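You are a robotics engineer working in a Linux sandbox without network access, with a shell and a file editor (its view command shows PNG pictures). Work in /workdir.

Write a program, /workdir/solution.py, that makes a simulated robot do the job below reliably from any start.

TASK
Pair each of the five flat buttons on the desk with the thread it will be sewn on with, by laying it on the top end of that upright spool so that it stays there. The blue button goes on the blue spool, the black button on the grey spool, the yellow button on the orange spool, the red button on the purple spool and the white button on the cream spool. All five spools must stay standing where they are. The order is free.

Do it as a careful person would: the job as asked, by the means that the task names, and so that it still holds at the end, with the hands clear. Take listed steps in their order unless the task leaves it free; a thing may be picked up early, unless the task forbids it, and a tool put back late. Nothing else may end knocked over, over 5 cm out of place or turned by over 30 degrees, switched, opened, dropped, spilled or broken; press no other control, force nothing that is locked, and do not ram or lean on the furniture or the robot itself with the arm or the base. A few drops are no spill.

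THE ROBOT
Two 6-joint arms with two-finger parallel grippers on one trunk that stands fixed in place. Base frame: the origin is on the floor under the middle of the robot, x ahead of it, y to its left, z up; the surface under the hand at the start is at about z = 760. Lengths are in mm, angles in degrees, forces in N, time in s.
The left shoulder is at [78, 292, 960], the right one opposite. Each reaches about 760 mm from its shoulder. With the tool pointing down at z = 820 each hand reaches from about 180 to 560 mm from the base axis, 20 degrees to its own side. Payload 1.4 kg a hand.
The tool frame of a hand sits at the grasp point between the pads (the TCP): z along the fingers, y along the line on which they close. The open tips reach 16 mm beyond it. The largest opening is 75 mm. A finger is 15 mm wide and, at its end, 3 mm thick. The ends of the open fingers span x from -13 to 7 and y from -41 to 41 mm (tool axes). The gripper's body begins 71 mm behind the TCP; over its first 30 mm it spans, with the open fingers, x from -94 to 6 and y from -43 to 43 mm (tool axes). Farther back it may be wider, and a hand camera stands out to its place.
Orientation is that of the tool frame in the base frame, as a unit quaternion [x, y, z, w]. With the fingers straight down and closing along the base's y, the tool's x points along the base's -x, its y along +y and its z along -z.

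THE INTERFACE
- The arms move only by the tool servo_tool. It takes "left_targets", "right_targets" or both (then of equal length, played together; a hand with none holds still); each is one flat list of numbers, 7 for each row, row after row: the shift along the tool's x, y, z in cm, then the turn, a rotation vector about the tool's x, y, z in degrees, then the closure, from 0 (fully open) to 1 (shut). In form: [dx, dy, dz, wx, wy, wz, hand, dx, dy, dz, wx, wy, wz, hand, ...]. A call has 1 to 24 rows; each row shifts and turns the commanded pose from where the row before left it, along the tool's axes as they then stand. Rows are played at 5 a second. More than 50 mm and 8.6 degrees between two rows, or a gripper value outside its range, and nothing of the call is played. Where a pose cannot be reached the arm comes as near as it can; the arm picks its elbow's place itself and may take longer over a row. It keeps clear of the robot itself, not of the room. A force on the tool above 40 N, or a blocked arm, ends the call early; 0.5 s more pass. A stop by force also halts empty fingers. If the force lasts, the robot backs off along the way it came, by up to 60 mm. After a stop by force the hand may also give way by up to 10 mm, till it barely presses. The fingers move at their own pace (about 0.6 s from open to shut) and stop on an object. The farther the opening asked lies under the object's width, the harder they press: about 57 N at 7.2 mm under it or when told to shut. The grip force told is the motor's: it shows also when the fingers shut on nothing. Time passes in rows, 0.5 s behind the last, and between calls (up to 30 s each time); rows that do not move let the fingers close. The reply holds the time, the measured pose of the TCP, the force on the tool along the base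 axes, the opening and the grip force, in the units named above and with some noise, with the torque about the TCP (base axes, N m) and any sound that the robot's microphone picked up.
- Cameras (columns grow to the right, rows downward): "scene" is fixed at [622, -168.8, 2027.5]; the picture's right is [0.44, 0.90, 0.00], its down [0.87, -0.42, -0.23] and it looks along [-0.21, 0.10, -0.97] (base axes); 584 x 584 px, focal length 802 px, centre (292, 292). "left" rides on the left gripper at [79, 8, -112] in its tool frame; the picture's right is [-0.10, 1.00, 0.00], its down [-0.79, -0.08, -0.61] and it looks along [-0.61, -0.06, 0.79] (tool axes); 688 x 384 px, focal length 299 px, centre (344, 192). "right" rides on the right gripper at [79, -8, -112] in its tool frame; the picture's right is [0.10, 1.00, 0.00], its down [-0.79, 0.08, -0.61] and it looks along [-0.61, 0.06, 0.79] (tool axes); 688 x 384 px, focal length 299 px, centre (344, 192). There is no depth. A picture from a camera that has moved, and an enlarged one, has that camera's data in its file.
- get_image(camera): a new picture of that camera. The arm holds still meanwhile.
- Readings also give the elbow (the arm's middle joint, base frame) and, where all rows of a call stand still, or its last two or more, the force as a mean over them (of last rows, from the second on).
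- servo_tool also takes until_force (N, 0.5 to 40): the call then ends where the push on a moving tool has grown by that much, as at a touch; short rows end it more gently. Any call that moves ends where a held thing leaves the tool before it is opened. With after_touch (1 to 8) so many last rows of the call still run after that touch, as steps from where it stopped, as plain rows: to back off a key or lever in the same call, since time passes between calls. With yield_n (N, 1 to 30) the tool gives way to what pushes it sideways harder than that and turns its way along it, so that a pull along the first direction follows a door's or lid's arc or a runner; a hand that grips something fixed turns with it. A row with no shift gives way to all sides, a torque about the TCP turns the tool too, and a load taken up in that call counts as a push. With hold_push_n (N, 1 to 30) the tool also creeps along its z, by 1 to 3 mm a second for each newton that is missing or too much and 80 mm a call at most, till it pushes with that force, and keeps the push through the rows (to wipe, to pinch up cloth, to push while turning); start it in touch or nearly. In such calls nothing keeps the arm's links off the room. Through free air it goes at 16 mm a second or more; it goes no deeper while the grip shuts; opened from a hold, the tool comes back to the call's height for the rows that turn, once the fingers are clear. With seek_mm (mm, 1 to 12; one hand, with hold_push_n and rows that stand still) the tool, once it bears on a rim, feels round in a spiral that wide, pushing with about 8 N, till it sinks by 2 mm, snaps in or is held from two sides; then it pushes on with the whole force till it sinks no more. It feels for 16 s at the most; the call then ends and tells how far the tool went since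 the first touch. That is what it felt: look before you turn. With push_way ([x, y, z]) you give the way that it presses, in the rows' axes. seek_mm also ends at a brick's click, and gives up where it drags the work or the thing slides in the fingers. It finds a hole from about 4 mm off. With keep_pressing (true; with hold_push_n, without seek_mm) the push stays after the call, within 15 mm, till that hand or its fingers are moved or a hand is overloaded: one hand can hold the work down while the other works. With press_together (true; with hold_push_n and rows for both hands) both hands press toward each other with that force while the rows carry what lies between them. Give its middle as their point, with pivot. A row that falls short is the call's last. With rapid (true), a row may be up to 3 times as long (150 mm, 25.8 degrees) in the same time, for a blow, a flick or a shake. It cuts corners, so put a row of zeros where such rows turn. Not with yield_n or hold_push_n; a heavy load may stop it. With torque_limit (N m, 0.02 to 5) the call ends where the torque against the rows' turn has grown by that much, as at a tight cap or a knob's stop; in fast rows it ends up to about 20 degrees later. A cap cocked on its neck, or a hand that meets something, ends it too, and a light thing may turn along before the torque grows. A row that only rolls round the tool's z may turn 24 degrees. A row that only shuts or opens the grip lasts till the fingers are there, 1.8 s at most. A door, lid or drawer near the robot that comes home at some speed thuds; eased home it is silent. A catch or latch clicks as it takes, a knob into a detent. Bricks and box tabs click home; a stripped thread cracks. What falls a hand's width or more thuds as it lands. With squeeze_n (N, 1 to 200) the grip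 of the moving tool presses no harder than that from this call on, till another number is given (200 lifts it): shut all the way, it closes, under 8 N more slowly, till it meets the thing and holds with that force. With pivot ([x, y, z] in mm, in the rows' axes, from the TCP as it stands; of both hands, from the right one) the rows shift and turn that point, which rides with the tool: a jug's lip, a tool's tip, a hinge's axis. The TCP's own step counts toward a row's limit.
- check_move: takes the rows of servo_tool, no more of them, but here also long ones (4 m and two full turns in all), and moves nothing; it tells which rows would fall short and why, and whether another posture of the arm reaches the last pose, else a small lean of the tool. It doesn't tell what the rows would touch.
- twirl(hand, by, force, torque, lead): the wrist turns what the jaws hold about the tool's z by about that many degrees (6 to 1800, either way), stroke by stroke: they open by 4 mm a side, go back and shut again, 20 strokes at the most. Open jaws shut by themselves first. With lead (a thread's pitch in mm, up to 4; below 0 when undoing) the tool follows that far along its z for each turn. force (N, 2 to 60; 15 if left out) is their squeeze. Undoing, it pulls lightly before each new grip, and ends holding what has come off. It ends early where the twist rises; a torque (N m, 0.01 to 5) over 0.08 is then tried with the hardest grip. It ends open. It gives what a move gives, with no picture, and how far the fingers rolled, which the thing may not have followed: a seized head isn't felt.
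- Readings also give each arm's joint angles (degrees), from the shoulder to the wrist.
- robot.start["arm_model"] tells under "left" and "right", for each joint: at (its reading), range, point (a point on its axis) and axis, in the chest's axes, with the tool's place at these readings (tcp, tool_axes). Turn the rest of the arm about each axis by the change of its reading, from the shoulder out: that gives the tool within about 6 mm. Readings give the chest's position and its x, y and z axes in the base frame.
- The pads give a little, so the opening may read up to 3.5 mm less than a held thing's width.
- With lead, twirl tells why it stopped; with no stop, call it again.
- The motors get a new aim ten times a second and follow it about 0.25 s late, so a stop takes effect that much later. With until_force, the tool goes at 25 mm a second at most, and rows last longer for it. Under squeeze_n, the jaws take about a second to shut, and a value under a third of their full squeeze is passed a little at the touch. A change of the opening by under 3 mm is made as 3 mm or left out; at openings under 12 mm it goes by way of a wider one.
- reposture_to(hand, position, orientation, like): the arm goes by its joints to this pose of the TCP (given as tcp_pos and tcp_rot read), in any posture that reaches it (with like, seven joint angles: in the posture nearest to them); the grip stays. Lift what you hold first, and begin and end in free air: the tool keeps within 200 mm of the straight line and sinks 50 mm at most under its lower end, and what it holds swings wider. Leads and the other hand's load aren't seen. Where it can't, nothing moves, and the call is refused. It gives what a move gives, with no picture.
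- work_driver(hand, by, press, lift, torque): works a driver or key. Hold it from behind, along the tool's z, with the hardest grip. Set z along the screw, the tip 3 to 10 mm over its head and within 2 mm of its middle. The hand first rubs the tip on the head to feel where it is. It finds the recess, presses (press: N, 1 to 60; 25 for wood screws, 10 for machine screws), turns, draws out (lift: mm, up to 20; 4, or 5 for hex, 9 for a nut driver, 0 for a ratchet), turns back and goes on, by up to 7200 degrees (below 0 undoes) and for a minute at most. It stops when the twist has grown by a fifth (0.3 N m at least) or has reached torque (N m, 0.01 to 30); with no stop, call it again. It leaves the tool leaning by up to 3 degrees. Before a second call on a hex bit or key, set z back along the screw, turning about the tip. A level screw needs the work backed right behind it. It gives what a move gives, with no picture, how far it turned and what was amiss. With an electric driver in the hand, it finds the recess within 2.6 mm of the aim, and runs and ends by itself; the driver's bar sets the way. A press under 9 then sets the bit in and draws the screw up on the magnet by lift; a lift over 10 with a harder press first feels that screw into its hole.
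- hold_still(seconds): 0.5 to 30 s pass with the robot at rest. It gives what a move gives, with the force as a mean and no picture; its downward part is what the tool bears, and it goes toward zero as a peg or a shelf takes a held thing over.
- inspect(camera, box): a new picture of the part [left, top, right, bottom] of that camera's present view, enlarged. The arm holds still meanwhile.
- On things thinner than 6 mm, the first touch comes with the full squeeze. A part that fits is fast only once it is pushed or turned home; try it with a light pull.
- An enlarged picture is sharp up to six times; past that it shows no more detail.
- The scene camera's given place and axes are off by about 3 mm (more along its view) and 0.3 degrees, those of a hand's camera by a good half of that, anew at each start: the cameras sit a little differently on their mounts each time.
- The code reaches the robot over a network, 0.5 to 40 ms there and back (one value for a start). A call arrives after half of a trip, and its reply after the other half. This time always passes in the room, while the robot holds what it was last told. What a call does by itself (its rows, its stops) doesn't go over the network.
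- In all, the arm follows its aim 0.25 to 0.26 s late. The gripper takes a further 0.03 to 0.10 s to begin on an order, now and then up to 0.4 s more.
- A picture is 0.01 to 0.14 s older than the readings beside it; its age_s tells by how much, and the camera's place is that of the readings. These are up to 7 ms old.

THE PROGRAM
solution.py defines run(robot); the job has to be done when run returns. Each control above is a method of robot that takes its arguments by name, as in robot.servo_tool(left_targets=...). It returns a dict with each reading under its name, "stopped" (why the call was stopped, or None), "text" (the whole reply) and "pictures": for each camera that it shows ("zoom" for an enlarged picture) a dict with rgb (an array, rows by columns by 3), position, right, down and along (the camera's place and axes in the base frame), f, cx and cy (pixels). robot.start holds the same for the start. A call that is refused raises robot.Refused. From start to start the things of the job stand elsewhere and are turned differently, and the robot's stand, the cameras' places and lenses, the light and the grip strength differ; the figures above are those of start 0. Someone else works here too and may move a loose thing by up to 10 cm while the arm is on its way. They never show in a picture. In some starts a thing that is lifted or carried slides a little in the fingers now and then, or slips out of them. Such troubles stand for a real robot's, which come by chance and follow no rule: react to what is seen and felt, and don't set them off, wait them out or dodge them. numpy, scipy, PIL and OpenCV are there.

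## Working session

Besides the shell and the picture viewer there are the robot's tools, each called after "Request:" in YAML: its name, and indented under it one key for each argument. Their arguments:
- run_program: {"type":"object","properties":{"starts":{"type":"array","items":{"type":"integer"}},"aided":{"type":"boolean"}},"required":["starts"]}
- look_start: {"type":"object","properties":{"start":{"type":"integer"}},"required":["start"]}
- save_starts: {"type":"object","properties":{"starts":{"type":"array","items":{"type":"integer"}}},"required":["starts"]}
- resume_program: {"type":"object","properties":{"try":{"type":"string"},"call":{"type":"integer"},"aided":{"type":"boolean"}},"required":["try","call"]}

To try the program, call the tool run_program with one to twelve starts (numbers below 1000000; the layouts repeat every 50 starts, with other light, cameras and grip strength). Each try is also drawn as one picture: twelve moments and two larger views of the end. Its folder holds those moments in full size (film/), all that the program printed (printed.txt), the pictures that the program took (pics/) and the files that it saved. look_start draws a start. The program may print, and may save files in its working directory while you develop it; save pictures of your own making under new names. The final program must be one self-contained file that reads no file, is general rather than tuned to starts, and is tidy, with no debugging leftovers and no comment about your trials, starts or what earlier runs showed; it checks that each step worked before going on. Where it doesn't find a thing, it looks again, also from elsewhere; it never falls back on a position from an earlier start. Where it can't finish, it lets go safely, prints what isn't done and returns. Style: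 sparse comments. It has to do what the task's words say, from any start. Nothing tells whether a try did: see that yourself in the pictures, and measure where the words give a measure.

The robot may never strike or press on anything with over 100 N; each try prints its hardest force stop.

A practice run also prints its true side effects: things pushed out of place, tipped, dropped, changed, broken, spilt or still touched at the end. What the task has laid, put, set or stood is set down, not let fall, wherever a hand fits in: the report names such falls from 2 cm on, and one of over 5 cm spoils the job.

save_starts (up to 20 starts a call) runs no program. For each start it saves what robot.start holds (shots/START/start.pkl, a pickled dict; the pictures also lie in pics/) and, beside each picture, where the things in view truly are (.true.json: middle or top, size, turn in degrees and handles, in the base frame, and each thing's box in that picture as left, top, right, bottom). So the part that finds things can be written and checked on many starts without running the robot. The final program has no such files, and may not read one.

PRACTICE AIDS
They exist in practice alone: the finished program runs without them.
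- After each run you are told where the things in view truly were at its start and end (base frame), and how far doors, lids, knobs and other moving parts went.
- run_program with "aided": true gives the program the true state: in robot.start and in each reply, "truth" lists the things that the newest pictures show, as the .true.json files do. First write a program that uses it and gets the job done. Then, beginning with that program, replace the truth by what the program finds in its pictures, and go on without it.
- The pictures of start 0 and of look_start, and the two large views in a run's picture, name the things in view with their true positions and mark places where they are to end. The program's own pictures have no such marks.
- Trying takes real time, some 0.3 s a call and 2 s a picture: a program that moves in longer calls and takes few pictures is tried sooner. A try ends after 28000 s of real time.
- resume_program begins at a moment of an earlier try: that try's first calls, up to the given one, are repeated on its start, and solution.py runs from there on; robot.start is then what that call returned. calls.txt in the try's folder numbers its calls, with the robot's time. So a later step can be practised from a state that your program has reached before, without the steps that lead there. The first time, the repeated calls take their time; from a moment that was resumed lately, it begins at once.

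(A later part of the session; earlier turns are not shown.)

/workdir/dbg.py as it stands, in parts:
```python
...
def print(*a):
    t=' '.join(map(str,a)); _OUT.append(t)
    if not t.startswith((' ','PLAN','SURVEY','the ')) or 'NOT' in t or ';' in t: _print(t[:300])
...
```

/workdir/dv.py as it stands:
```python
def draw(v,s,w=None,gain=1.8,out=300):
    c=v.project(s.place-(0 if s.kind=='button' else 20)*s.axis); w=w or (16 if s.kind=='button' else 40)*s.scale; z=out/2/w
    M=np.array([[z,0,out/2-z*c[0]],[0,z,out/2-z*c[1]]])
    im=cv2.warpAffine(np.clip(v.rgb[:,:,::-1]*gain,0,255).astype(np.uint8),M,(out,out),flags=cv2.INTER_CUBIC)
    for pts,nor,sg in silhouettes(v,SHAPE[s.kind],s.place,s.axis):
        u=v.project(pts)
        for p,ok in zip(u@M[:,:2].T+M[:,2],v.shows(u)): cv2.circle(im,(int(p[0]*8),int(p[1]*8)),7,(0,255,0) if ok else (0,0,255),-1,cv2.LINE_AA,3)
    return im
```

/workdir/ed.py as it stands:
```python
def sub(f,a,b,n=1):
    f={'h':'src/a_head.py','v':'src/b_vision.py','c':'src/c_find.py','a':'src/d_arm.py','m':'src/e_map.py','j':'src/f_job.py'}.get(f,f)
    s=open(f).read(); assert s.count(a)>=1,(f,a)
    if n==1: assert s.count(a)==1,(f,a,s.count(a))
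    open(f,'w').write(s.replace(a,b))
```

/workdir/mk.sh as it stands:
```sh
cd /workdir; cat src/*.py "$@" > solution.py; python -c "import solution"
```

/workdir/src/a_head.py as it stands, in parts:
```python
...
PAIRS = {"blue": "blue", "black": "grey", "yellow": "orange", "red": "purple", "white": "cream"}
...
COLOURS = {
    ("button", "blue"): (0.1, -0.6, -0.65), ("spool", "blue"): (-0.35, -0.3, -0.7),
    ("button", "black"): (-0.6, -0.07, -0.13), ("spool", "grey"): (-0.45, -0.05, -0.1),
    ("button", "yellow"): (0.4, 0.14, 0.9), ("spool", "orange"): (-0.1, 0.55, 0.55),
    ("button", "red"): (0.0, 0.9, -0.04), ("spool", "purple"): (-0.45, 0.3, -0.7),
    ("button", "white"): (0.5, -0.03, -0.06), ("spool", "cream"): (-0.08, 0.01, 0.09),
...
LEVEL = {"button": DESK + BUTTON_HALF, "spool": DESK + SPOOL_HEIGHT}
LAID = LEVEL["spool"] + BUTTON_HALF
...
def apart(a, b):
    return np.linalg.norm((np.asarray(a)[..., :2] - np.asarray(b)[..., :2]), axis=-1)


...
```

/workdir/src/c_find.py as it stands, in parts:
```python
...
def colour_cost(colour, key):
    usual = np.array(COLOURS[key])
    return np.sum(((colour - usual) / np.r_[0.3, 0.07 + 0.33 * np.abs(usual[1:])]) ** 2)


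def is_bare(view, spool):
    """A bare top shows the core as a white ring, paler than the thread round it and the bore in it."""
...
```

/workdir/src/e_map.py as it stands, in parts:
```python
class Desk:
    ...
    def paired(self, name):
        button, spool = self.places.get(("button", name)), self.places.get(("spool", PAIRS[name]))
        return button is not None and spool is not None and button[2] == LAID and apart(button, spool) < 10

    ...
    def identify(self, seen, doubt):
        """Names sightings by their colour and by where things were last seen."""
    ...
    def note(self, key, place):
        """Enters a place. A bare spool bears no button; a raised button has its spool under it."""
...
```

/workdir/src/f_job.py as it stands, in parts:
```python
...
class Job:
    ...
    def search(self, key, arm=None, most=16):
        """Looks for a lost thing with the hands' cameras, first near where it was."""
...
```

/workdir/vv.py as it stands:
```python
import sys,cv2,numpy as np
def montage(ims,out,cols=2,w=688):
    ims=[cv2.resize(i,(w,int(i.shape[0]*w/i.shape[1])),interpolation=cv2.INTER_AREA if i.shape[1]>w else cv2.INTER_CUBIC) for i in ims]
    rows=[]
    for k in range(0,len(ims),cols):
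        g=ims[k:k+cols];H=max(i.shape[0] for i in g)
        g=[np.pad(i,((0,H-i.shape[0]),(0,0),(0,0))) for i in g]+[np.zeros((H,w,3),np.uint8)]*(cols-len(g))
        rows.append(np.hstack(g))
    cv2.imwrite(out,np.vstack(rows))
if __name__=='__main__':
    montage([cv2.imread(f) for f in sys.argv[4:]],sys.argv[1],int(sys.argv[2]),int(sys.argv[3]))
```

```bash
cd /workdir && sed -n 150,255p runs/012_start27/log.txt | grep -v "step to\|dshift\|target in" | cut -c1-190
```

```text
SURVEY lost set() paired ['black'] real 148
PLAN yellow left 42 -30 real 150
  travel left to [359.3 -93.4 869.9] miss[1.8 2.3 4.1] t=90.4
  #24 CALIB left True [ 0.4 -0.9 -1.2]
    seen ----- button [ 527.9 -149.4  804.2] lean[ 0.3 -1.3] sup[70] vis[100] m0.44 col[ -6  17 100]
    seen ----- button [ 536.  -147.7  841.3] lean[1. 2.] sup[79] vis[100] m0.51 col[12 17 87]
    seen ----- button [590.3 -27.4 780. ] lean[-0.  -1.5] sup[85] vis[100] m0.54 col[  2  18 108]
   #25 ok  orange spool [513.9 -54.  806.1] lean[-2.3 -2.3] sup[100  83  94  90] vis[100 100 100 100] m0.57 col[-6 56 68] mv[-0.  -0.1]
   #25 ok  purple spool [451.6  35.3 812. ] lean[-2.4 -3. ] sup[100 100  98  93] vis[100 100  92 100] m0.63 col[-31  35 -77] mv[ 0.3 -0. ]
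   #25 ok  blue spool [ 513.8 -236.3  797.7] lean[-1.3 -2. ] sup[91 70 98 65] vis[100 100 100 100] m0.63 col[-35 -12 -52] mv[-0.2  0.1]
   #25 ok  black button [ 461.8 -150.7  805.5] lean[-0.5  2. ] sup[87] vis[100] m0.64 col[-61   3   1] mv[-1.1  1.1]
   #25 ok  yellow button [ 436.1 -126.5  741.7] lean[-0.3 -1.8] sup[93] vis[100] m0.70 col[ 45  16 147] mv[ 0.6 -0.4]
   #25 ok  blue button [ 416.5 -277.7  738.6] lean[-1.2  0.4] sup[96] vis[100] m0.66 col[ 27 -54 -68] mv[ 0.3 -0.6]
PLAN yellow left 42 -30 real 161
  travel left to [ 438.3 -138.2  861.9] miss[-0.4 -1.5  7.6] t=94.6
    seen ----- button [ 515.8 -242.9  765.7] lean[-1.  -0.9] sup[76] vis[100] m0.41 col[-60 -35 -74]
   #26 ok  orange spool [524.  -66.7 814.2] lean[ 0.  -0.1] sup[100 100  89  65] vis[100 100 100 100] m0.56 col[-7 57 63] mv[-0.2  0.3]
   #26 OUT red button [ 479.5 -169.5  811.9] lean[0.3 0.2] sup[93] vis[100] m0.59 col[-38  -5  -5] mv[0. 0.]
   #26 ok  blue button [ 423.3 -284.6  759.3] lean[0.8 1.4] sup[95] vis[100] m0.61 col[ 22 -54 -66] mv[-0.2  0.6]
   #26 OUT yellow button [ 643.6 -204.1  751. ] lean[1.8 0.3] sup[84] vis[100] m0.48 col[20 18 98] mv[0. 0.]
   #26 ok  black button [ 457.6 -156.1  772.1] lean[0.6 0.8] sup[83] vis[56] m0.19 col[-51  -3  -8] mv[ 0.7 -1. ]
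   #27 LOOKFAIL ('button', 'yellow') button [ 641.1 -202.2  754.8] lean[-2.2 -0.5] sup[59] vis[100] m0.32 col[19 18 93]
   #28 ok  yellow button [ 436.2 -135.1  764. ] lean[-0.6 -0.7] sup[98] vis[100] m0.69 col[ 51  16 159] mv[-0.2  0.5]
  HOME yellow h=68 None miss[-0.8 -0.2 -1.4]
   #29 ok  yellow button [ 435.5 -136.2  763.7] lean[-1.3 -1.8] sup[98] vis[100] m0.68 col[ 51  17 154] mv[-0.1  0. ]
  HOME yellow h=35 None miss[ 0.3 -0.8 -0.1]
   #30 ok  yellow button [ 435.5 -136.5  762.7] lean[-1.9 -2.8] sup[92] vis[100] m0.65 col[ 49  17 164] mv[-0.1 -0. ]
   #31 ok  yellow button [ 435.2 -136.7  763.3] lean[-1.7 -2.2] sup[89] vis[100] m0.65 col[ 50  17 161] mv[ 0.1 -0.3]
   #32 ok  yellow button [ 435.6 -136.2  763.2] lean[-1.3 -1.9] sup[93] vis[100] m0.66 col[ 49  17 167] mv[ 0.1 -0. ]
  HOME yellow h=10 None miss[-0.4  0.5 -1.2]
   #33 ok  yellow button [ 436.  -136.   763.4] lean[-1.2 -1.6] sup[87] vis[100] m0.60 col[ 46  17 163] mv[ 0.1 -0. ]
  gap 0 -> 20.4 force 26.3 
   #34 HELD [ 7.1 -0.1 12.8] axis[-39.4  -0.4 -41.6] fit[ 7.1 -0.1 12.8] [-40.4  -0.6] open 20.4 sup0.86 m0.54
   #35 HELD [ 7.7 -0.6 13. ] axis[-38.6   0.5 -42.4] fit[ 4.6 -0.9 18.6] [-37.    2.2] open 20.4 sup0.80 m0.63
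  travel left to [520.1 -66.  861.9] miss[ 1.  -2.   8.3] t=113.2
    seen ----- button [547.2 -85.7 821.1] lean[-1.3  0.7] sup[76] vis[100] m0.36 col[34 17 93]
    seen ----- button [661.5 -53.5 762.9] lean[ 1.3 -0.2] sup[73] vis[100] m0.47 col[ -9  20 121]
   #36 ok  blue spool [ 520.2 -254.2  818.9] lean[1.  1.5] sup[97 70 84 65] vis[100 100 100 100] m0.57 col[-33 -20 -60] mv[-0.  -0.2]
   #36 OUT yellow button [ 608.2 -184.7  775.2] lean[-1.3 -2.1] sup[79] vis[100] m0.47 col[ 18  17 101] mv
   #37 HELD [ 7.3 -0.2 13.1] axis[-39.3   0.3 -41.7] fit[ 6.9 -0.2 13.7] [-40.6  -0.1] open 20.4 sup0.77 m0.53
   #38 ok  orange spool [518.1 -67.  816.7] lean[0.5 0.4] sup[97 87 94 81] vis[100 100  75 100] m0.52 col[-12  59  63] mv[-0.2 -0.1]
   #39 ok  orange spool [519.9 -66.4 818.5] lean[0.3 0.3] sup[97 91 90 75] vis[100 100  89 100] m0.54 col[-14  59  64] mv[ 0.2 -0.2]
  HOME orange h=24 None miss[-0.7  2.1 -4.3]
   #40 HELD [ 7.4 -0.1 13. ] axis[-38.7   0.1 -42.2] fit[ 8.2 -0.  11.7] [-37.6  -0.3] open 20.4 sup0.84 m0.57
   #41 ok  orange spool [520.  -65.8 817.6] lean[0.1 0.2] sup[100  70  89  81] vis[100 100 100 100] m0.55 col[-18  60  65] mv[-0.1  0.2]
   #42 ok  orange spool [521.2 -64.6 818.3] lean[0.1 0.2] sup[75 25 91 81] vis[100 100 100 100] m0.50 col[-19  57  60] mv[0.3 0.2]
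   #43 ok  orange spool [520.8 -65.4 817.8] lean[0.1 0.1] sup[87 20 91 71] vis[ 85 100 100 100] m0.49 col[-21  58  64] mv[0.1 0.1]
   #44 ok  orange spool [520.5 -65.8 817.8] lean[0.  0.1] sup[89 21 91 75] vis[ 77  79 100 100] m0.48 col[-22  57  59] mv[0. 0.]
  HOME orange h=9 None miss[-1.3 -0.4 -2.6]
   #45 HELD [ 7.4 -0.3 12.8] axis[-39.5   0.2 -41.5] fit[ 6.4 -0.4 14.6] [-41.    0.2] open 20.4 sup0.78 m0.54
   #46 ok  orange spool [519.2 -67.  818.1] lean[0.1 0.1] sup[100   0 100  95] vis[45  0 86 62] m0.36 col[-31  60  62] mv[-0.1 -0.1]
  gap 40.0 -> 40.4 force 0.1 
   #47 ok  yellow button [519.7 -63.1 822.8] lean[0.5 0.2] sup[79] vis[100] m0.58 col[ 65  21 122] mv[0.1 0.2]
  travel left to [429.8   6.9 910. ] miss[ 1.9 -1.1 -4. ] t=129.7
  travel left to [225 500 960] miss[ 0.5 -1.6  0.7] t=133.8
```

```bash
cd /workdir && cat runs/01[12]_start*/log.txt | grep -E "#[0-9]+ (ok|OUT)" | grep " spool " | python -c "
import sys,re,numpy as np
r=[]
for l in sys.stdin:
    m=re.search(r'#(\d+) (\S+) +(\S+) spool \[(.*?)\].*sup\[(.*?)\] vis\[(.*?)\] m([\d.]+)',l)
    sup=np.array(m[5].split(),float); vis=np.array(m[6].split(),float)
    v=vis@np.array([48,24,96,32])/200/100
    r.append((round(float(m[7])/v,2),float(m[7]),m[1],m[2],m[3],m[4],m[5],m[6]))
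r.sort()
print(len(r))
for x in r[:50]: print(x)
"; cat lg.py
```

```text
500
(np.float64(0.25), 0.13, '89', 'ok', 'cream', '558.6 198.6 816.5', '100   0  56  52', '33  0 75 53')
(np.float64(0.27), 0.1, '90', 'ok', 'cream', '559.4 197.4 818.2', '  0   0  60 100', ' 0  0 67 28')
(np.float64(0.28), 0.12, '94', 'ok', 'cream', '453.9 287.7 816.6', ' 0  0 77 88', ' 0  0 73 53')
(np.float64(0.29), 0.12, '82', 'ok', 'cream', '447.6 179.3 817.9', ' 0  0 77 93', ' 0  0 70 46')
(np.float64(0.3), 0.12, '106', 'ok', 'cream', '559.4 197.2 817.5', '  0   0  67 100', ' 0  0 70 43')
(np.float64(0.3), 0.12, '89', 'ok', 'cream', '454.3 287.4 817.2', ' 0  0 73 92', ' 0  0 69 40')
(np.float64(0.32), 0.13, '46', 'ok', 'grey', ' 541.4 -198.2  818. ', ' 0  0 86 93', ' 0  0 70 46')
(np.float64(0.33), 0.19, '94', 'ok', 'cream', '489.7 186.  818.2', '100   0  83  89', '39  0 82 59')
(np.float64(0.33), 0.2, '104', 'ok', 'cream', '558.5 197.6 818.5', '100 100  85  52', '43 25 78 59')
(np.float64(0.33), 0.33, '68', 'ok', 'cream', '560.  200.8 818.9', ' 83 100  84  43', '100 100 100 100')
(np.float64(0.34), 0.19, '92', 'ok', 'cream', '453.3 286.8 817.9', '100   0  70  84', '39  0 78 59')
(np.float64(0.34), 0.24, '91', 'ok', 'cream', '558.7 197.8 817.9', '100 100  70  52', '58 50 82 65')
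(np.float64(0.34), 0.34, '84', 'ok', 'cream', '559.  198.3 817.7', '72 66 73 53', '100 100 100 100')
(np.float64(0.35), 0.11, '37', 'ok', 'grey', ' 541.  -198.4  819.3', ' 0  0 98  0', ' 0  0 66  0')
(np.float64(0.35), 0.11, '42', 'ok', 'grey', ' 541.2 -199.   818.8', '  0   0 100   0', ' 0  0 65  0')
(np.float64(0.36), 0.14, '104', 'ok', 'cream', '476.9 217.2 816.6', '  0   0  84 100', ' 0  0 67 40')
(np.float64(0.36), 0.36, '99', 'ok', 'cream', '557.8 198.5 818.9', '81 79 78 56', '100 100 100 100')
(np.float64(0.37), 0.16, '85', 'ok', 'cream', '522.6 192.  817.5', ' 0  0 84 94', ' 0  0 73 53')
(np.float64(0.37), 0.26, '91', 'ok', 'cream', '452.9 287.5 818. ', '100  91  68  86', '56 50 82 68')
(np.float64(0.37), 0.27, '92', 'ok', 'cream', '490.5 184.5 817.9', '100  92  75  82', '60 54 86 71')
(np.float64(0.37), 0.31, '87', 'ok', 'cream', '558.7 197.3 817.8', ' 94 100  64  76', '79 79 88 78')
(np.float64(0.37), 0.37, '111', 'ok', 'grey', ' 557.6 -161.7  819.7', '54 58 60 59', '100 100 100 100')
(np.float64(0.37), 0.37, '98', 'ok', 'cream', '563.  197.4 814.7', '68 50 76 40', '100 100 100 100')
(np.float64(0.38), 0.19, '74', 'ok', 'purple', '540.4 102.2 818.1', '100   0  98  29', '16  0 78 53')
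(np.float64(0.38), 0.28, '91', 'ok', 'cream', '490.4 186.3 818.2', '100 100  80  69', '64 54 86 71')
(np.float64(0.38), 0.32, '101', 'ok', 'cream', '559.4 199.8 817.6', ' 97 100  82  65', '79 83 88 81')
(np.float64(0.38), 0.38, '89', 'ok', 'cream', '489.8 186.8 817.8', '100 100  62  75', '100 100 100 100')
(np.float64(0.39), 0.39, '10', 'ok', 'grey', ' 540.4 -194.1  818.8', '83 54 83 75', '100 100 100 100')
(np.float64(0.39), 0.39, '86', 'ok', 'cream', '558.7 197.3 818. ', ' 89 100  65  87', '100 100 100 100')
(np.float64(0.4), 0.16, '81', 'ok', 'cream', '525.6 192.5 813.6', ' 0  0 89 85', ' 0  0 70 43')
(np.float64(0.4), 0.22, '40', 'ok', 'grey', ' 541.5 -197.3  817.7', '100   0  97  78', '37  0 77 59')
(np.float64(0.4), 0.25, '87', 'ok', 'cream', '452.3 287.3 816.3', '100 100  76  80', '45 29 79 62')
(np.float64(0.4), 0.37, '102', 'ok', 'cream', '559.3 198.3 817.9', ' 91 100  85  60', ' 93 100  91  87')
(np.float64(0.4), 0.4, '3', 'ok', 'grey', ' 544.8 -195.4  817.9', '62 50 92 87', '100 100 100 100')
(np.float64(0.4), 0.4, '68', 'ok', 'orange', '591.4 -51.9 819.8', '77 50 83 34', '100 100 100 100')
(np.float64(0.4), 0.4, '79', 'ok', 'cream', '489.6 188.5 817.2', '100  70  85  81', '100 100 100 100')
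(np.float64(0.4), 0.4, '87', 'ok', 'cream', '493.  187.5 817.8', ' 93 100  76  78', '100 100 100 100')
(np.float64(0.41), 0.19, '22', 'ok', 'grey', ' 466.7 -165.   818.5', '  0   0 100  83', ' 0  0 78 56')
(np.float64(0.41), 0.22, '39', 'ok', 'grey', '528.7 -86.6 817. ', '100   0  80  88', '29  0 79 56')
(np.float64(0.41), 0.41, '57', 'ok', 'purple', '556.1 101.8 814.3', '56 54 94 68', '100 100 100 100')
(np.float64(0.41), 0.41, '78', 'ok', 'cream', '518.3 285.3 810.4', '85 87 93 90', '100 100 100 100')
(np.float64(0.41), 0.41, '92', 'ok', 'cream', '469.5 211.7 818. ', '100  75  76  68', '100 100 100 100')
(np.float64(0.42), 0.23, '24', 'ok', 'grey', ' 536.2 -201.6  823.3', '100  64  98  76', '56 58 53 53')
(np.float64(0.42), 0.25, '80', 'ok', 'cream', '446.9 178.6 818. ', '100 100  86  94', '43 25 78 59')
(np.float64(0.42), 0.26, '44', 'ok', 'grey', ' 541.6 -198.5  818.5', '100 100  98  75', '45 25 79 62')
(np.float64(0.42), 0.27, '102', 'ok', 'cream', '476.3 219.5 817.8', ' 95 100  73  89', '50 37 79 59')
(np.float64(0.42), 0.42, '31', 'ok', 'grey', ' 540.4 -199.2  820.3', '97 79 91 71', '100 100 100 100')
(np.float64(0.42), 0.42, '80', 'ok', 'cream', '469.8 210.3 816.5', ' 62 100  90  78', '100 100 100 100')
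(np.float64(0.43), 0.21, '59', 'ok', 'orange', ' 547.6 -175.1  818.1', '100   0  95  94', '20  0 75 53')
(np.float64(0.43), 0.24, '79', 'ok', 'cream', '522.1 193.6 818.1', '100   0  86  84', '37  0 78 59')
import pickle,time,glob,sys
exec(''.join(open(f).read() for f in sorted(glob.glob('src/*.py'))))
from vv import montage
np.set_printoptions(suppress=True,precision=2,linewidth=200)
def load(d): return {e['n']:e for e in pickle.load(open(f'runs/{d}/log.pkl','rb'))}
def view_of(e):
    v=View(dict(rgb=cv2.imdecode(e['jpg'],1),position=e['eye'],right=e['axes'][0],down=e['axes'][1],along=e['axes'][2],f=e['f'],cx=e['centre'][0]+.5,cy=e['centre'][1]+.5))
    v.hidden=cv2.imdecode(e['hidden'],0); return v
def overlay(e,gain=1.5):
    v=view_of(e); im=np.clip(v.rgb[:,:,::-1]*gain,0,255).astype(np.uint8).copy()
    for k,p in e['places'].items():
        u=v.project(p)
        if v.shows(u,-20) or 1: cv2.drawMarker(im,tuple(int(x) for x in np.clip(u,-1e4,1e4)),(0,255,0),0,6); cv2.putText(im,k[1][:3],tuple(int(x) for x in np.clip(u+5,-1e4,1e4)),0,0.35,(0,255,0))
    cv2.drawContours(im,cv2.findContours(v.hidden,cv2.RETR_LIST,cv2.CHAIN_APPROX_NONE)[0],-1,(0,0,255),1)
    cv2.putText(im,str(e['n']),(3,14),0,0.5,(255,255,255)); return im
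if __name__=='__main__':
    L=load(sys.argv[1]); ns=[int(x) for x in sys.argv[2:]] or [n for n in L if not L[n]['args']][:8]
    montage([overlay(L[n]) for n in ns],'v/a.png',2,688)
exec(open('dv.py').read())
def ss(s): return f"{s.kind} {s.place.round(1)} lean{turn_between(s.axis,UP)[:2].round(1)} sup{(s.support*100).astype(int)} vis{(s.visible*100).astype(int)} m{s.merit:.2f}"+('' if s.colour is None else f" col{np.round(s.colour*100).astype(int)}")
```

```bash
cd /workdir && python lg.py 012_start27 25 26 36 47
```

```text
(no output)
```

View /workdir/v/a.png

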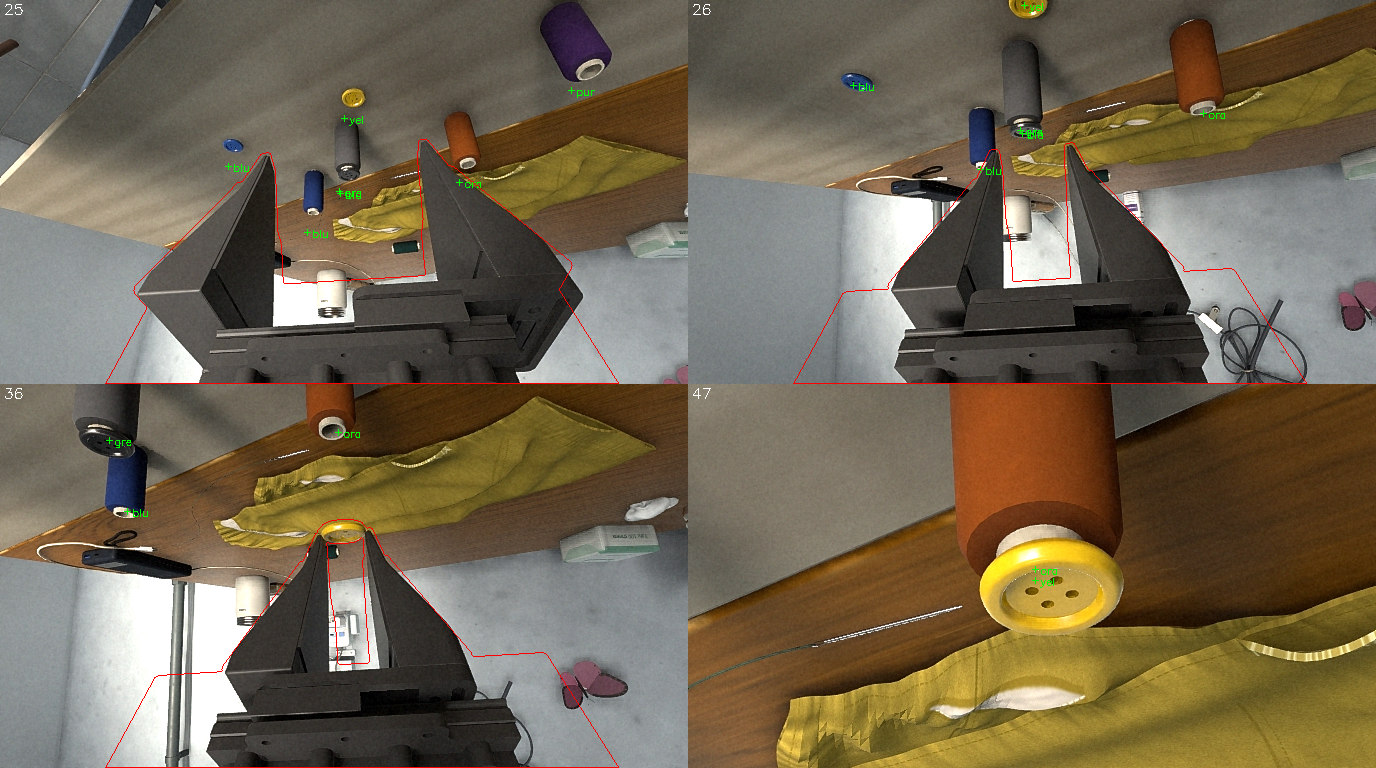

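```bash
cd /workdir && cp -r src src_012 && python - <<'E'
from ed import sub
sub('c','''            if not s.sound or s.visible[0] < 0.5 or s.scale < 0.75 or kind == "spool" and not is_bare(view, s):
                continue
''','''            if not s.sound or s.visible[0] < 0.5 or s.scale < 0.75:
                continue
            if kind == "spool" and not (s.merit > 0.35 * s.visible.mean() and is_bare(view, s)):
                continue
''')
sub('m','''        self.lost = set(COLOURS)
        for (kind, name), s in self.identify(seen, 6).items():
            if kind == "spool" or s.level == LAID or not self.paired(name):
                self.note((kind, name), s.place)
''','''        named, self.lost = self.identify(seen, 6), set(COLOURS)
        for name, thread in PAIRS.items():
            button, spool = ("button", name), ("spool", thread)
            still_laid = self.paired(name) and button in named and named[button].level == LAID
            if spool in named and not (still_laid and apart(named[spool].place, self.places[spool]) > 15):
                self.note(spool, named[spool].place)
            if button in named and self.paired(name) == (named[button].level == LAID):
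                self.note(button, named[button].place)
''')
sub('m','''        slack = {key: 1.0 if key in self.places else anywhere for key in seen if sure or key in self.places}
''','''        slack = {key: 1.0 if key in self.places else anywhere for key, s in seen.items()
                 if sure or key in self.places and self.places[key][2] == s.level}
''')
sub('m','''        Only a sure sighting may put a thing in a new place.
''','''        Only a sure sighting may put a thing in a new place or at a new height.
''')
sub('h','TRIES = 3','TRIES = 5')
E
sed -n 42,75p src/e_map.py
```

```text
    def survey(self):
        """Maps the desk anew with the scene camera."""
        seen = []
        for view in self.scene_views():
            for s in sightings(view, WORK_AREA, raised=False):
                top = view.on_level(s.place, LAID)
                if s.kind == "button" and any(self.paired(name) and apart(top, self.places["button", name]) < 9
                                              for name in PAIRS):
                    s.level = LAID
                s.place = np.r_[view.on_level(s.place, s.level)[:2], s.level]
                seen.append(s)
        seen.sort(key=lambda s: (s.kind == "button", -s.merit))
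        seen = [s for i, s in enumerate(seen) if all(apart(s.place, other.place) > 15 for other in seen[:i])]
        named, self.lost = self.identify(seen, 6), set(COLOURS)
        for name, thread in PAIRS.items():
            button, spool = ("button", name), ("spool", thread)
            still_laid = self.paired(name) and button in named and named[button].level == LAID
            if spool in named and not (still_laid and apart(named[spool].place, self.places[spool]) > 15):
                self.note(spool, named[spool].place)
            if button in named and self.paired(name) == (named[button].level == LAID):
                self.note(button, named[button].place)

    def note(self, key, place):
        """Enters a place. A bare spool bears no button; a raised button has its spool under it."""
        name = next(name for name in PAIRS if key in (("button", name), ("spool", PAIRS[name])))
        button, spool = ("button", name), ("spool", PAIRS[name])
        if key == spool and self.paired(name):
            self.places[button] = np.r_[self.places[button][:2], LEVEL["button"]]
            self.lost.add(button)
        self.places[key] = place
        self.lost.discard(key)
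        if place[2] == LAID and spool in self.lost:
            self.lost.discard(spool)
            if not self.paired(name):
```

```bash
cd /workdir && python - <<'E'
from ed import sub
sub('j','''            if s.support[0] < 0.75 or s.colour is None or colour_cost(s.colour, key) > 18:
                return False
''','''            if s.support[0] < 0.75 or s.colour is None or not has_colour(s, key):
                return False
''')
sub('j','''(key == wanted or key in self.desk.lost or s.kind == "spool")''','''(key == wanted or key in self.desk.lost or s.level > LEVEL["button"])''')
sub('c','''def is_bare(''','''def has_colour(sighting, key):
    least = min(colour_cost(sighting.colour, other) for other in COLOURS if other[0] == key[0])
    return colour_cost(sighting.colour, key) < min(least + 3, 18)


def is_bare(''')
E
sh mk.sh dbg.py
```

```text
(no output)
```

Request:
run_program:
  starts: [2,5,7,8,9,10,11,12,14,15,17,27]
  aided: true

```text
start 2: the program ran to its end; ended at 244 s after 263 calls; force stops 0; side effects: none; picture: runs/013_start2/film.png
truly, at the start (base frame, mm): button middle [438.0, -200.0, 762.0], turned -135.0 degrees; thread spool middle [497.0, -212.0, 789.0], turned -44.0 degrees; button middle [447.0, -116.0, 762.0], turned 108.0 degrees; thread spool middle [509.0, -154.0, 789.0], turned -169.0 degrees; button middle [443.0, -36.0, 762.0], turned -44.0 degrees; thread spool middle [494.0, 1.0, 789.0], turned 79.0 degrees; button middle [381.0, 156.0, 762.0], turned -81.0 degrees; thread spool middle [504.0, 149.0, 789.0], turned 165.0 degrees; button middle [339.0, 297.0, 762.0], turned -95.0 degrees; thread spool middle [497.0, 268.0, 789.0], turned -151.0 degrees; sewing thread middle [635.0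, -268.0, 760.0]
truly, at the end (base frame, mm): button middle [496.0, -213.0, 820.0], turned -128.0 degrees; thread spool middle [497.0, -212.0, 789.0], turned -44.0 degrees; button middle [508.0, -154.0, 820.0], turned 88.0 degrees; thread spool middle [509.0, -154.0, 789.0], turned -169.0 degrees; button middle [494.0, 1.0, 820.0], turned -23.0 degrees; thread spool middle [494.0, 1.0, 789.0], turned 79.0 degrees; button middle [503.0, 150.0, 820.0], turned -78.0 degrees; thread spool middle [504.0, 149.0, 789.0], turned 165.0 degrees; button middle [498.0, 267.0, 820.0], turned -99.0 degrees; thread spool middle [497.0, 268.0, 789.0], turned -151.0 degrees
end real 520 t 237.7

start 5: the program ran to its end; ended at 279 s after 284 calls; force stops 0; side effects: none; picture: runs/013_start5/film.png
truly, at the start (base frame, mm): button middle [384.0, -339.0, 762.0], turned 55.0 degrees; thread spool middle [460.0, -300.0, 789.0], turned 119.0 degrees; button middle [372.0, -179.0, 762.0], turned 43.0 degrees; thread spool middle [438.0, -220.0, 789.0], turned 7.0 degrees; button middle [376.0, -146.0, 762.0], turned 100.0 degrees; thread spool middle [488.0, -39.0, 789.0], turned -132.0 degrees; button middle [322.0, 102.0, 762.0], turned -13.0 degrees; thread spool middle [507.0, 102.0, 789.0], turned -38.0 degrees; button middle [348.0, 197.0, 762.0], turned -156.0 degrees; thread spool middle [510.0, 170.0, 789.0], turned -90.0 degrees
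truly, at the end (base frame, mm): button middle [459.0, -300.0, 820.0], turned 51.0 degrees; thread spool middle [460.0, -300.0, 789.0], turned 119.0 degrees; button middle [438.0, -220.0, 820.0], turned 45.0 degrees; thread spool middle [438.0, -220.0, 789.0], turned 7.0 degrees; button middle [488.0, -40.0, 820.0], turned 103.0 degrees; thread spool middle [488.0, -39.0, 789.0], turned -132.0 degrees; button middle [507.0, 103.0, 820.0], turned -5.0 degrees; thread spool middle [507.0, 102.0, 789.0], turned -38.0 degrees; button middle [512.0, 170.0, 820.0], turned -154.0 degrees; thread spool middle [510.0, 170.0, 789.0], turned -90.0 degrees; wrist strap middle [626.0, -480.0, 762.0]
black button: the black button is not where it was
end real 595 t 270.9

start 7: the program ran to its end; ended at 271 s after 292 calls; force stops 0; side effects: none; picture: runs/013_start7/film.png
truly, at the start (base frame, mm): button middle [356.0, -203.0, 762.0], turned -125.0 degrees; thread spool middle [545.0, -197.0, 789.0], turned 153.0 degrees; button middle [419.0, -115.0, 762.0], turned 23.0 degrees; thread spool middle [529.0, -90.0, 789.0], turned -54.0 degrees; button middle [468.0, -62.0, 762.0], turned -73.0 degrees; thread spool middle [541.0, 13.0, 789.0], turned -173.0 degrees; button middle [477.0, 144.0, 762.0], turned 153.0 degrees; thread spool middle [565.0, 177.0, 789.0], turned -78.0 degrees; button middle [484.0, 325.0, 762.0], turned -177.0 degrees; thread spool middle [535.0, 246.0, 789.0], turned 113.0 degrees; sewing thread middle [685.0, -268.0, 760.0]
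truly, at the end (base frame, mm): button middle [547.0, -197.0, 820.0], turned -127.0 degrees; thread spool middle [545.0, -197.0, 789.0], turned 153.0 degrees; button middle [529.0, -90.0, 820.0], turned 20.0 degrees; thread spool middle [529.0, -90.0, 789.0], turned -54.0 degrees; button middle [541.0, 13.0, 820.0], turned -66.0 degrees; thread spool middle [541.0, 13.0, 789.0], turned -173.0 degrees; button middle [566.0, 176.0, 820.0], turned 156.0 degrees; thread spool middle [565.0, 177.0, 789.0], turned -78.0 degrees; button middle [537.0, 247.0, 820.0], turned 177.0 degrees; thread spool middle [535.0, 246.0, 789.0], turned 113.0 degrees
blue button: the blue button has moved
end real 569 t 264.3

start 8: the program ran to its end; ended at 262 s after 273 calls; force stops 0; side effects: none; picture: runs/013_start8/film.png
truly, at the start (base frame, mm): button middle [457.0, -296.0, 762.0], turned -37.0 degrees; thread spool middle [578.0, -213.0, 789.0], turned -175.0 degrees; button middle [413.0, -179.0, 762.0], turned 14.0 degrees; thread spool middle [558.0, -135.0, 789.0], turned 97.0 degrees; button middle [437.0, -106.0, 762.0], turned -87.0 degrees; thread spool middle [580.0, -63.0, 789.0], turned 130.0 degrees; button middle [494.0, 69.0, 762.0], turned -77.0 degrees; thread spool middle [543.0, 92.0, 789.0], turned 101.0 degrees; button middle [462.0, 228.0, 762.0], turned 21.0 degrees; thread spool middle [518.0, 206.0, 789.0], turned -52.0 degrees; sewing thread middle [685.0, -318.0, 760.0]
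truly, at the end (base frame, mm): button middle [580.0, -213.0, 820.0], turned -32.0 degrees; thread spool middle [578.0, -213.0, 789.0], turned -175.0 degrees; button middle [558.0, -135.0, 820.0], turned 13.0 degrees; thread spool middle [558.0, -135.0, 789.0], turned 97.0 degrees; button middle [582.0, -63.0, 820.0], turned -89.0 degrees; thread spool middle [580.0, -63.0, 789.0], turned 130.0 degrees; button middle [543.0, 91.0, 820.0], turned -97.0 degrees; thread spool middle [543.0, 92.0, 789.0], turned 101.0 degrees; button middle [520.0, 205.0, 820.0], turned 28.0 degrees; thread spool middle [518.0, 206.0, 789.0], turned -52.0 degrees
end real 549 t 255.5

start 9: the program ran to its end; ended at 243 s after 268 calls; force stops 0; side effects: none; picture: runs/013_start9/film.png
truly, at the start (base frame, mm): button middle [324.0, -286.0, 762.0], turned 59.0 degrees; thread spool middle [479.0, -292.0, 789.0], turned 41.0 degrees; button middle [350.0, -173.0, 762.0], turned -14.0 degrees; thread spool middle [486.0, -204.0, 789.0], turned 36.0 degrees; button middle [402.0, -151.0, 762.0], turned -10.0 degrees; thread spool middle [539.0, -112.0, 789.0], turned 69.0 degrees; button middle [392.0, 60.0, 762.0], turned 133.0 degrees; thread spool middle [502.0, 69.0, 789.0], turned -110.0 degrees; button middle [315.0, 211.0, 762.0], turned -36.0 degrees; thread spool middle [484.0, 207.0, 789.0], turned 25.0 degrees; sewing thread middle [635.0, -318.0, 760.0]
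truly, at the end (base frame, mm): button middle [480.0, -293.0, 820.0], turned 58.0 degrees; thread spool middle [479.0, -292.0, 789.0], turned 41.0 degrees; button middle [484.0, -205.0, 820.0], turned -21.0 degrees; thread spool middle [486.0, -204.0, 789.0], turned 36.0 degrees; button middle [538.0, -113.0, 820.0], turned -12.0 degrees; thread spool middle [539.0, -112.0, 789.0], turned 69.0 degrees; button middle [503.0, 69.0, 820.0], turned 138.0 degrees; thread spool middle [502.0, 69.0, 789.0], turned -110.0 degrees; button middle [485.0, 207.0, 820.0], turned -32.0 degrees; thread spool middle [484.0, 207.0, 789.0], turned 25.0 degrees; wrist strap middle [626.0, -480.0, 762.0]
the purple spool is not where it was; coming in again
end real 526 t 239.2

start 10: the program ran to its end; ended at 290 s after 327 calls; force stops 0; side effects: none; picture: runs/013_start10/film.png
truly, at the start (base frame, mm): button middle [433.0, -279.0, 762.0], turned -23.0 degrees; thread spool middle [510.0, -260.0, 789.0], turned -90.0 degrees; button middle [434.0, -183.0, 762.0], turned 155.0 degrees; thread spool middle [472.0, -121.0, 789.0], turned 163.0 degrees; button middle [400.0, -100.0, 762.0], turned -90.0 degrees; thread spool middle [555.0, -14.0, 789.0], turned 68.0 degrees; button middle [356.0, 98.0, 762.0], turned 43.0 degrees; thread spool middle [500.0, 80.0, 789.0], turned -90.0 degrees; button middle [374.0, 164.0, 762.0], turned 126.0 degrees; thread spool middle [492.0, 225.0, 789.0], turned 20.0 degrees; wrist strap middle [626.0, -480.0, 762.0]
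truly, at the end (base frame, mm): button middle [511.0, -260.0, 820.0], turned -22.0 degrees; thread spool middle [510.0, -260.0, 789.0], turned -90.0 degrees; button middle [473.0, -120.0, 820.0], turned 175.0 degrees; thread spool middle [472.0, -121.0, 789.0], turned 163.0 degrees; button middle [558.0, -13.0, 820.0], turned -90.0 degrees; thread spool middle [555.0, -14.0, 789.0], turned 68.0 degrees; button middle [499.0, 81.0, 820.0], turned 45.0 degrees; thread spool middle [500.0, 80.0, 789.0], turned -90.0 degrees; button middle [490.0, 226.0, 820.0], turned 133.0 degrees; thread spool middle [492.0, 225.0, 789.0], turned 20.0 degrees
red button: the red button is not where it was
end real 596 t 284.9

start 11: the program ran to its end; ended at 237 s after 255 calls; force stops 0; side effects: none; picture: runs/013_start11/film.png
truly, at the start (base frame, mm): button middle [301.0, -269.0, 762.0], turned 23.0 degrees; thread spool middle [476.0, -248.0, 789.0], turned 109.0 degrees; button middle [375.0, -166.0, 762.0], turned -175.0 degrees; thread spool middle [486.0, -158.0, 789.0], turned 141.0 degrees; button middle [313.0, -108.0, 762.0], turned 136.0 degrees; thread spool middle [498.0, -69.0, 789.0], turned -54.0 degrees; button middle [292.0, 105.0, 762.0], turned 134.0 degrees; thread spool middle [398.0, 134.0, 789.0], turned 132.0 degrees; button middle [348.0, 278.0, 762.0], turned 106.0 degrees; thread spool middle [412.0, 249.0, 789.0], turned 157.0 degrees; sewing thread middle [585.0, -318.0, 760.0]; pair of shorts middle [667.0, -96.0, 766.0], its own corners [[589.0, 37.0, 761.0], [575.0, 41.0, 761.0], [605.0, -321.0, 762.0], [555.0, -198.0, 762.0]], 56% lying open; wrist strap middle [576.0, -480.0, 762.0]
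truly, at the end (base frame, mm): button middle [476.0, -248.0, 820.0], turned 23.0 degrees; thread spool middle [476.0, -248.0, 789.0], turned 109.0 degrees; button middle [486.0, -158.0, 820.0], turned -176.0 degrees; thread spool middle [486.0, -158.0, 789.0], turned 141.0 degrees; button middle [497.0, -70.0, 820.0], turned 130.0 degrees; thread spool middle [498.0, -69.0, 789.0], turned -54.0 degrees; button middle [399.0, 133.0, 820.0], turned 142.0 degrees; thread spool middle [398.0, 134.0, 789.0], turned 132.0 degrees; button middle [413.0, 249.0, 820.0], turned 104.0 degrees; thread spool middle [412.0, 249.0, 789.0], turned 157.0 degrees; wrist strap middle [576.0, -480.0, 762.0]; charging cable plug middle [625.0, -498.0, 763.0], turned -54.0 degrees
end real 517 t 230.4

start 12: the program ran to its end; ended at 270 s after 284 calls; force stops 0; side effects: none; picture: runs/013_start12/film.png
truly, at the start (base frame, mm): button middle [337.0, -227.0, 762.0], turned 28.0 degrees; thread spool middle [420.0, -240.0, 789.0], turned -110.0 degrees; button middle [376.0, -136.0, 762.0], turned -35.0 degrees; thread spool middle [432.0, -167.0, 789.0], turned 33.0 degrees; button middle [397.0, -67.0, 762.0], turned 7.0 degrees; thread spool middle [483.0, 25.0, 789.0], turned 135.0 degrees; button middle [299.0, 138.0, 762.0], turned -86.0 degrees; thread spool middle [433.0, 115.0, 789.0], turned 128.0 degrees; button middle [294.0, 287.0, 762.0], turned -108.0 degrees; thread spool middle [443.0, 199.0, 789.0], turned -119.0 degrees; threaded needle middle [540.0, -103.0, 760.0], turned -9.0 degrees; wrist strap middle [576.0, -430.0, 762.0]; pair of shorts middle [667.0, -46.0, 766.0], its own corners [[589.0, 87.0, 761.0], [575.0, 91.0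, 761.0], [605.0, -271.0, 762.0], [555.0, -148.0, 762.0]], 56% lying open; charging cable plug middle [625.0, -448.0, 763.0], turned -54.0 degrees; sewing thread middle [585.0, -268.0, 760.0]; power bank middle [661.0, -515.0, 772.0], turned -101.0 degrees
truly, at the end (base frame, mm): button middle [422.0, -240.0, 820.0], turned 25.0 degrees; thread spool middle [420.0, -240.0, 789.0], turned -110.0 degrees; button middle [432.0, -167.0, 820.0], turned -64.0 degrees; thread spool middle [432.0, -167.0, 789.0], turned 33.0 degrees; button middle [483.0, 25.0, 820.0], turned 16.0 degrees; thread spool middle [483.0, 25.0, 789.0], turned 135.0 degrees; button middle [433.0, 116.0, 820.0], turned -81.0 degrees; thread spool middle [433.0, 115.0, 789.0], turned 128.0 degrees; button middle [442.0, 199.0, 820.0], turned -121.0 degrees; thread spool middle [443.0, 199.0, 789.0], turned -119.0 degrees; wrist strap middle [576.0, -430.0, 762.0]
white button: the white button is not where it was
end real 564 t 263.3

start 14: the program ran to its end; ended at 232 s after 253 calls; force stops 0; side effects: none; picture: runs/013_start14/film.png
truly, at the start (base frame, mm): button middle [353.0, -307.0, 762.0], turned 139.0 degrees; thread spool middle [522.0, -243.0, 789.0], turned -60.0 degrees; button middle [459.0, -176.0, 762.0], turned -176.0 degrees; thread spool middle [520.0, -188.0, 789.0], turned 84.0 degrees; button middle [412.0, -90.0, 762.0], turned 84.0 degrees; thread spool middle [498.0, -35.0, 789.0], turned -163.0 degrees; button middle [450.0, 87.0, 762.0], turned 31.0 degrees; thread spool middle [510.0, 90.0, 789.0], turned -159.0 degrees; button middle [412.0, 236.0, 762.0], turned -64.0 degrees; thread spool middle [513.0, 144.0, 789.0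], turned 84.0 degrees; sewing thread middle [635.0, -318.0, 760.0]
truly, at the end (base frame, mm): button middle [522.0, -242.0, 820.0], turned 144.0 degrees; thread spool middle [522.0, -243.0, 789.0], turned -60.0 degrees; button middle [519.0, -189.0, 820.0], turned -170.0 degrees; thread spool middle [520.0, -188.0, 789.0], turned 84.0 degrees; button middle [497.0, -35.0, 820.0], turned 84.0 degrees; thread spool middle [498.0, -35.0, 789.0], turned -163.0 degrees; button middle [509.0, 90.0, 820.0], turned 25.0 degrees; thread spool middle [510.0, 90.0, 789.0], turned -159.0 degrees; button middle [514.0, 144.0, 820.0], turned -68.0 degrees; thread spool middle [513.0, 144.0, 789.0], turned 84.0 degrees
end real 497 t 226.2

start 15: the program ran to its end; ended at 249 s after 270 calls; force stops 0; side effects: none; picture: runs/013_start15/film.png
truly, at the start (base frame, mm): button middle [372.0, -347.0, 762.0], turned 0.0 degrees; thread spool middle [508.0, -352.0, 789.0], turned -58.0 degrees; button middle [387.0, -247.0, 762.0], turned -53.0 degrees; thread spool middle [487.0, -232.0, 789.0], turned -2.0 degrees; button middle [442.0, -199.0, 762.0], turned 137.0 degrees; thread spool middle [543.0, -149.0, 789.0], turned 116.0 degrees; button middle [318.0, 28.0, 762.0], turned 170.0 degrees; thread spool middle [515.0, 38.0, 789.0], turned -136.0 degrees; button middle [468.0, 115.0, 762.0], turned 44.0 degrees; thread spool middle [504.0, 175.0, 789.0], turned 7.0 degrees; sewing thread middle [635.0, -368.0, 760.0]; wrist strap middle [626.0, -530.0, 762.0]
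truly, at the end (base frame, mm): button middle [507.0, -352.0, 820.0], turned 0.0 degrees; thread spool middle [508.0, -352.0, 789.0], turned -58.0 degrees; button middle [487.0, -232.0, 820.0], turned -53.0 degrees; thread spool middle [487.0, -232.0, 789.0], turned -2.0 degrees; button middle [543.0, -148.0, 820.0], turned 166.0 degrees; thread spool middle [543.0, -149.0, 789.0], turned 116.0 degrees; button middle [516.0, 38.0, 820.0], turned -180.0 degrees; thread spool middle [515.0, 38.0, 789.0], turned -136.0 degrees; button middle [504.0, 176.0, 820.0], turned 49.0 degrees; thread spool middle [504.0, 175.0, 789.0], turned 7.0 degrees; wrist strap middle [626.0, -530.0, 762.0]
end real 512 t 244.8

start 17: the program ran to its end; ended at 277 s after 277 calls; force stops 0; side effects: none; picture: runs/013_start17/film.png
truly, at the start (base frame, mm): button middle [314.0, -326.0, 762.0], turned 8.0 degrees; thread spool middle [521.0, -301.0, 789.0], turned 169.0 degrees; button middle [410.0, -239.0, 762.0], turned -81.0 degrees; thread spool middle [513.0, -197.0, 789.0], turned 142.0 degrees; button middle [329.0, -148.0, 762.0], turned -149.0 degrees; thread spool middle [542.0, -80.0, 789.0], turned 175.0 degrees; button middle [433.0, 43.0, 762.0], turned 149.0 degrees; thread spool middle [533.0, 49.0, 789.0], turned 168.0 degrees; button middle [406.0, 191.0, 762.0], turned 108.0 degrees; thread spool middle [456.0, 169.0, 789.0], turned 32.0 degrees; sewing thread middle [635.0, -368.0, 760.0]
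truly, at the end (base frame, mm): button middle [521.0, -301.0, 820.0], turned 11.0 degrees; thread spool middle [521.0, -301.0, 789.0], turned 169.0 degrees; button middle [512.0, -197.0, 820.0], turned -79.0 degrees; thread spool middle [513.0, -197.0, 789.0], turned 142.0 degrees; button middle [543.0, -79.0, 820.0], turned -140.0 degrees; thread spool middle [542.0, -80.0, 789.0], turned 175.0 degrees; button middle [535.0, 50.0, 820.0], turned 153.0 degrees; thread spool middle [533.0, 49.0, 789.0], turned 168.0 degrees; button middle [458.0, 169.0, 820.0], turned 107.0 degrees; thread spool middle [456.0, 169.0, 789.0], turned 32.0 degrees; wrist strap middle [626.0, -530.0, 762.0]
yellow button: the yellow button has moved
end real 583 t 268.9

start 27: the program ran to its end; ended at 258 s after 278 calls; force stops 0; side effects: none; picture: runs/013_start27/film.png
truly, at the start (base frame, mm): button middle [359.0, -327.0, 762.0], turned -126.0 degrees; thread spool middle [515.0, -251.0, 789.0], turned -124.0 degrees; button middle [393.0, -193.0, 762.0], turned 77.0 degrees; thread spool middle [461.0, -166.0, 789.0], turned 144.0 degrees; button middle [432.0, -139.0, 762.0], turned -1.0 degrees; thread spool middle [514.0, -68.0, 789.0], turned 165.0 degrees; button middle [343.0, 85.0, 762.0], turned 74.0 degrees; thread spool middle [449.0, 21.0, 789.0], turned -166.0 degrees; button middle [413.0, 226.0, 762.0], turned -135.0 degrees; thread spool middle [515.0, 190.0, 789.0], turned 105.0 degrees; sewing thread middle [635.0, -318.0, 760.0]
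truly, at the end (base frame, mm): button middle [516.0, -250.0, 820.0], turned -120.0 degrees; thread spool middle [515.0, -251.0, 789.0], turned -124.0 degrees; button middle [461.0, -165.0, 820.0], turned 78.0 degrees; thread spool middle [461.0, -166.0, 789.0], turned 144.0 degrees; button middle [519.0, -71.0, 820.0], turned 2.0 degrees; thread spool middle [514.0, -68.0, 789.0], turned 165.0 degrees; button middle [449.0, 21.0, 820.0], turned 76.0 degrees; thread spool middle [449.0, 21.0, 789.0], turned -166.0 degrees; button middle [517.0, 189.0, 820.0], turned -136.0 degrees; thread spool middle [515.0, 190.0, 789.0], turned 105.0 degrees
end real 553 t 250.0
```

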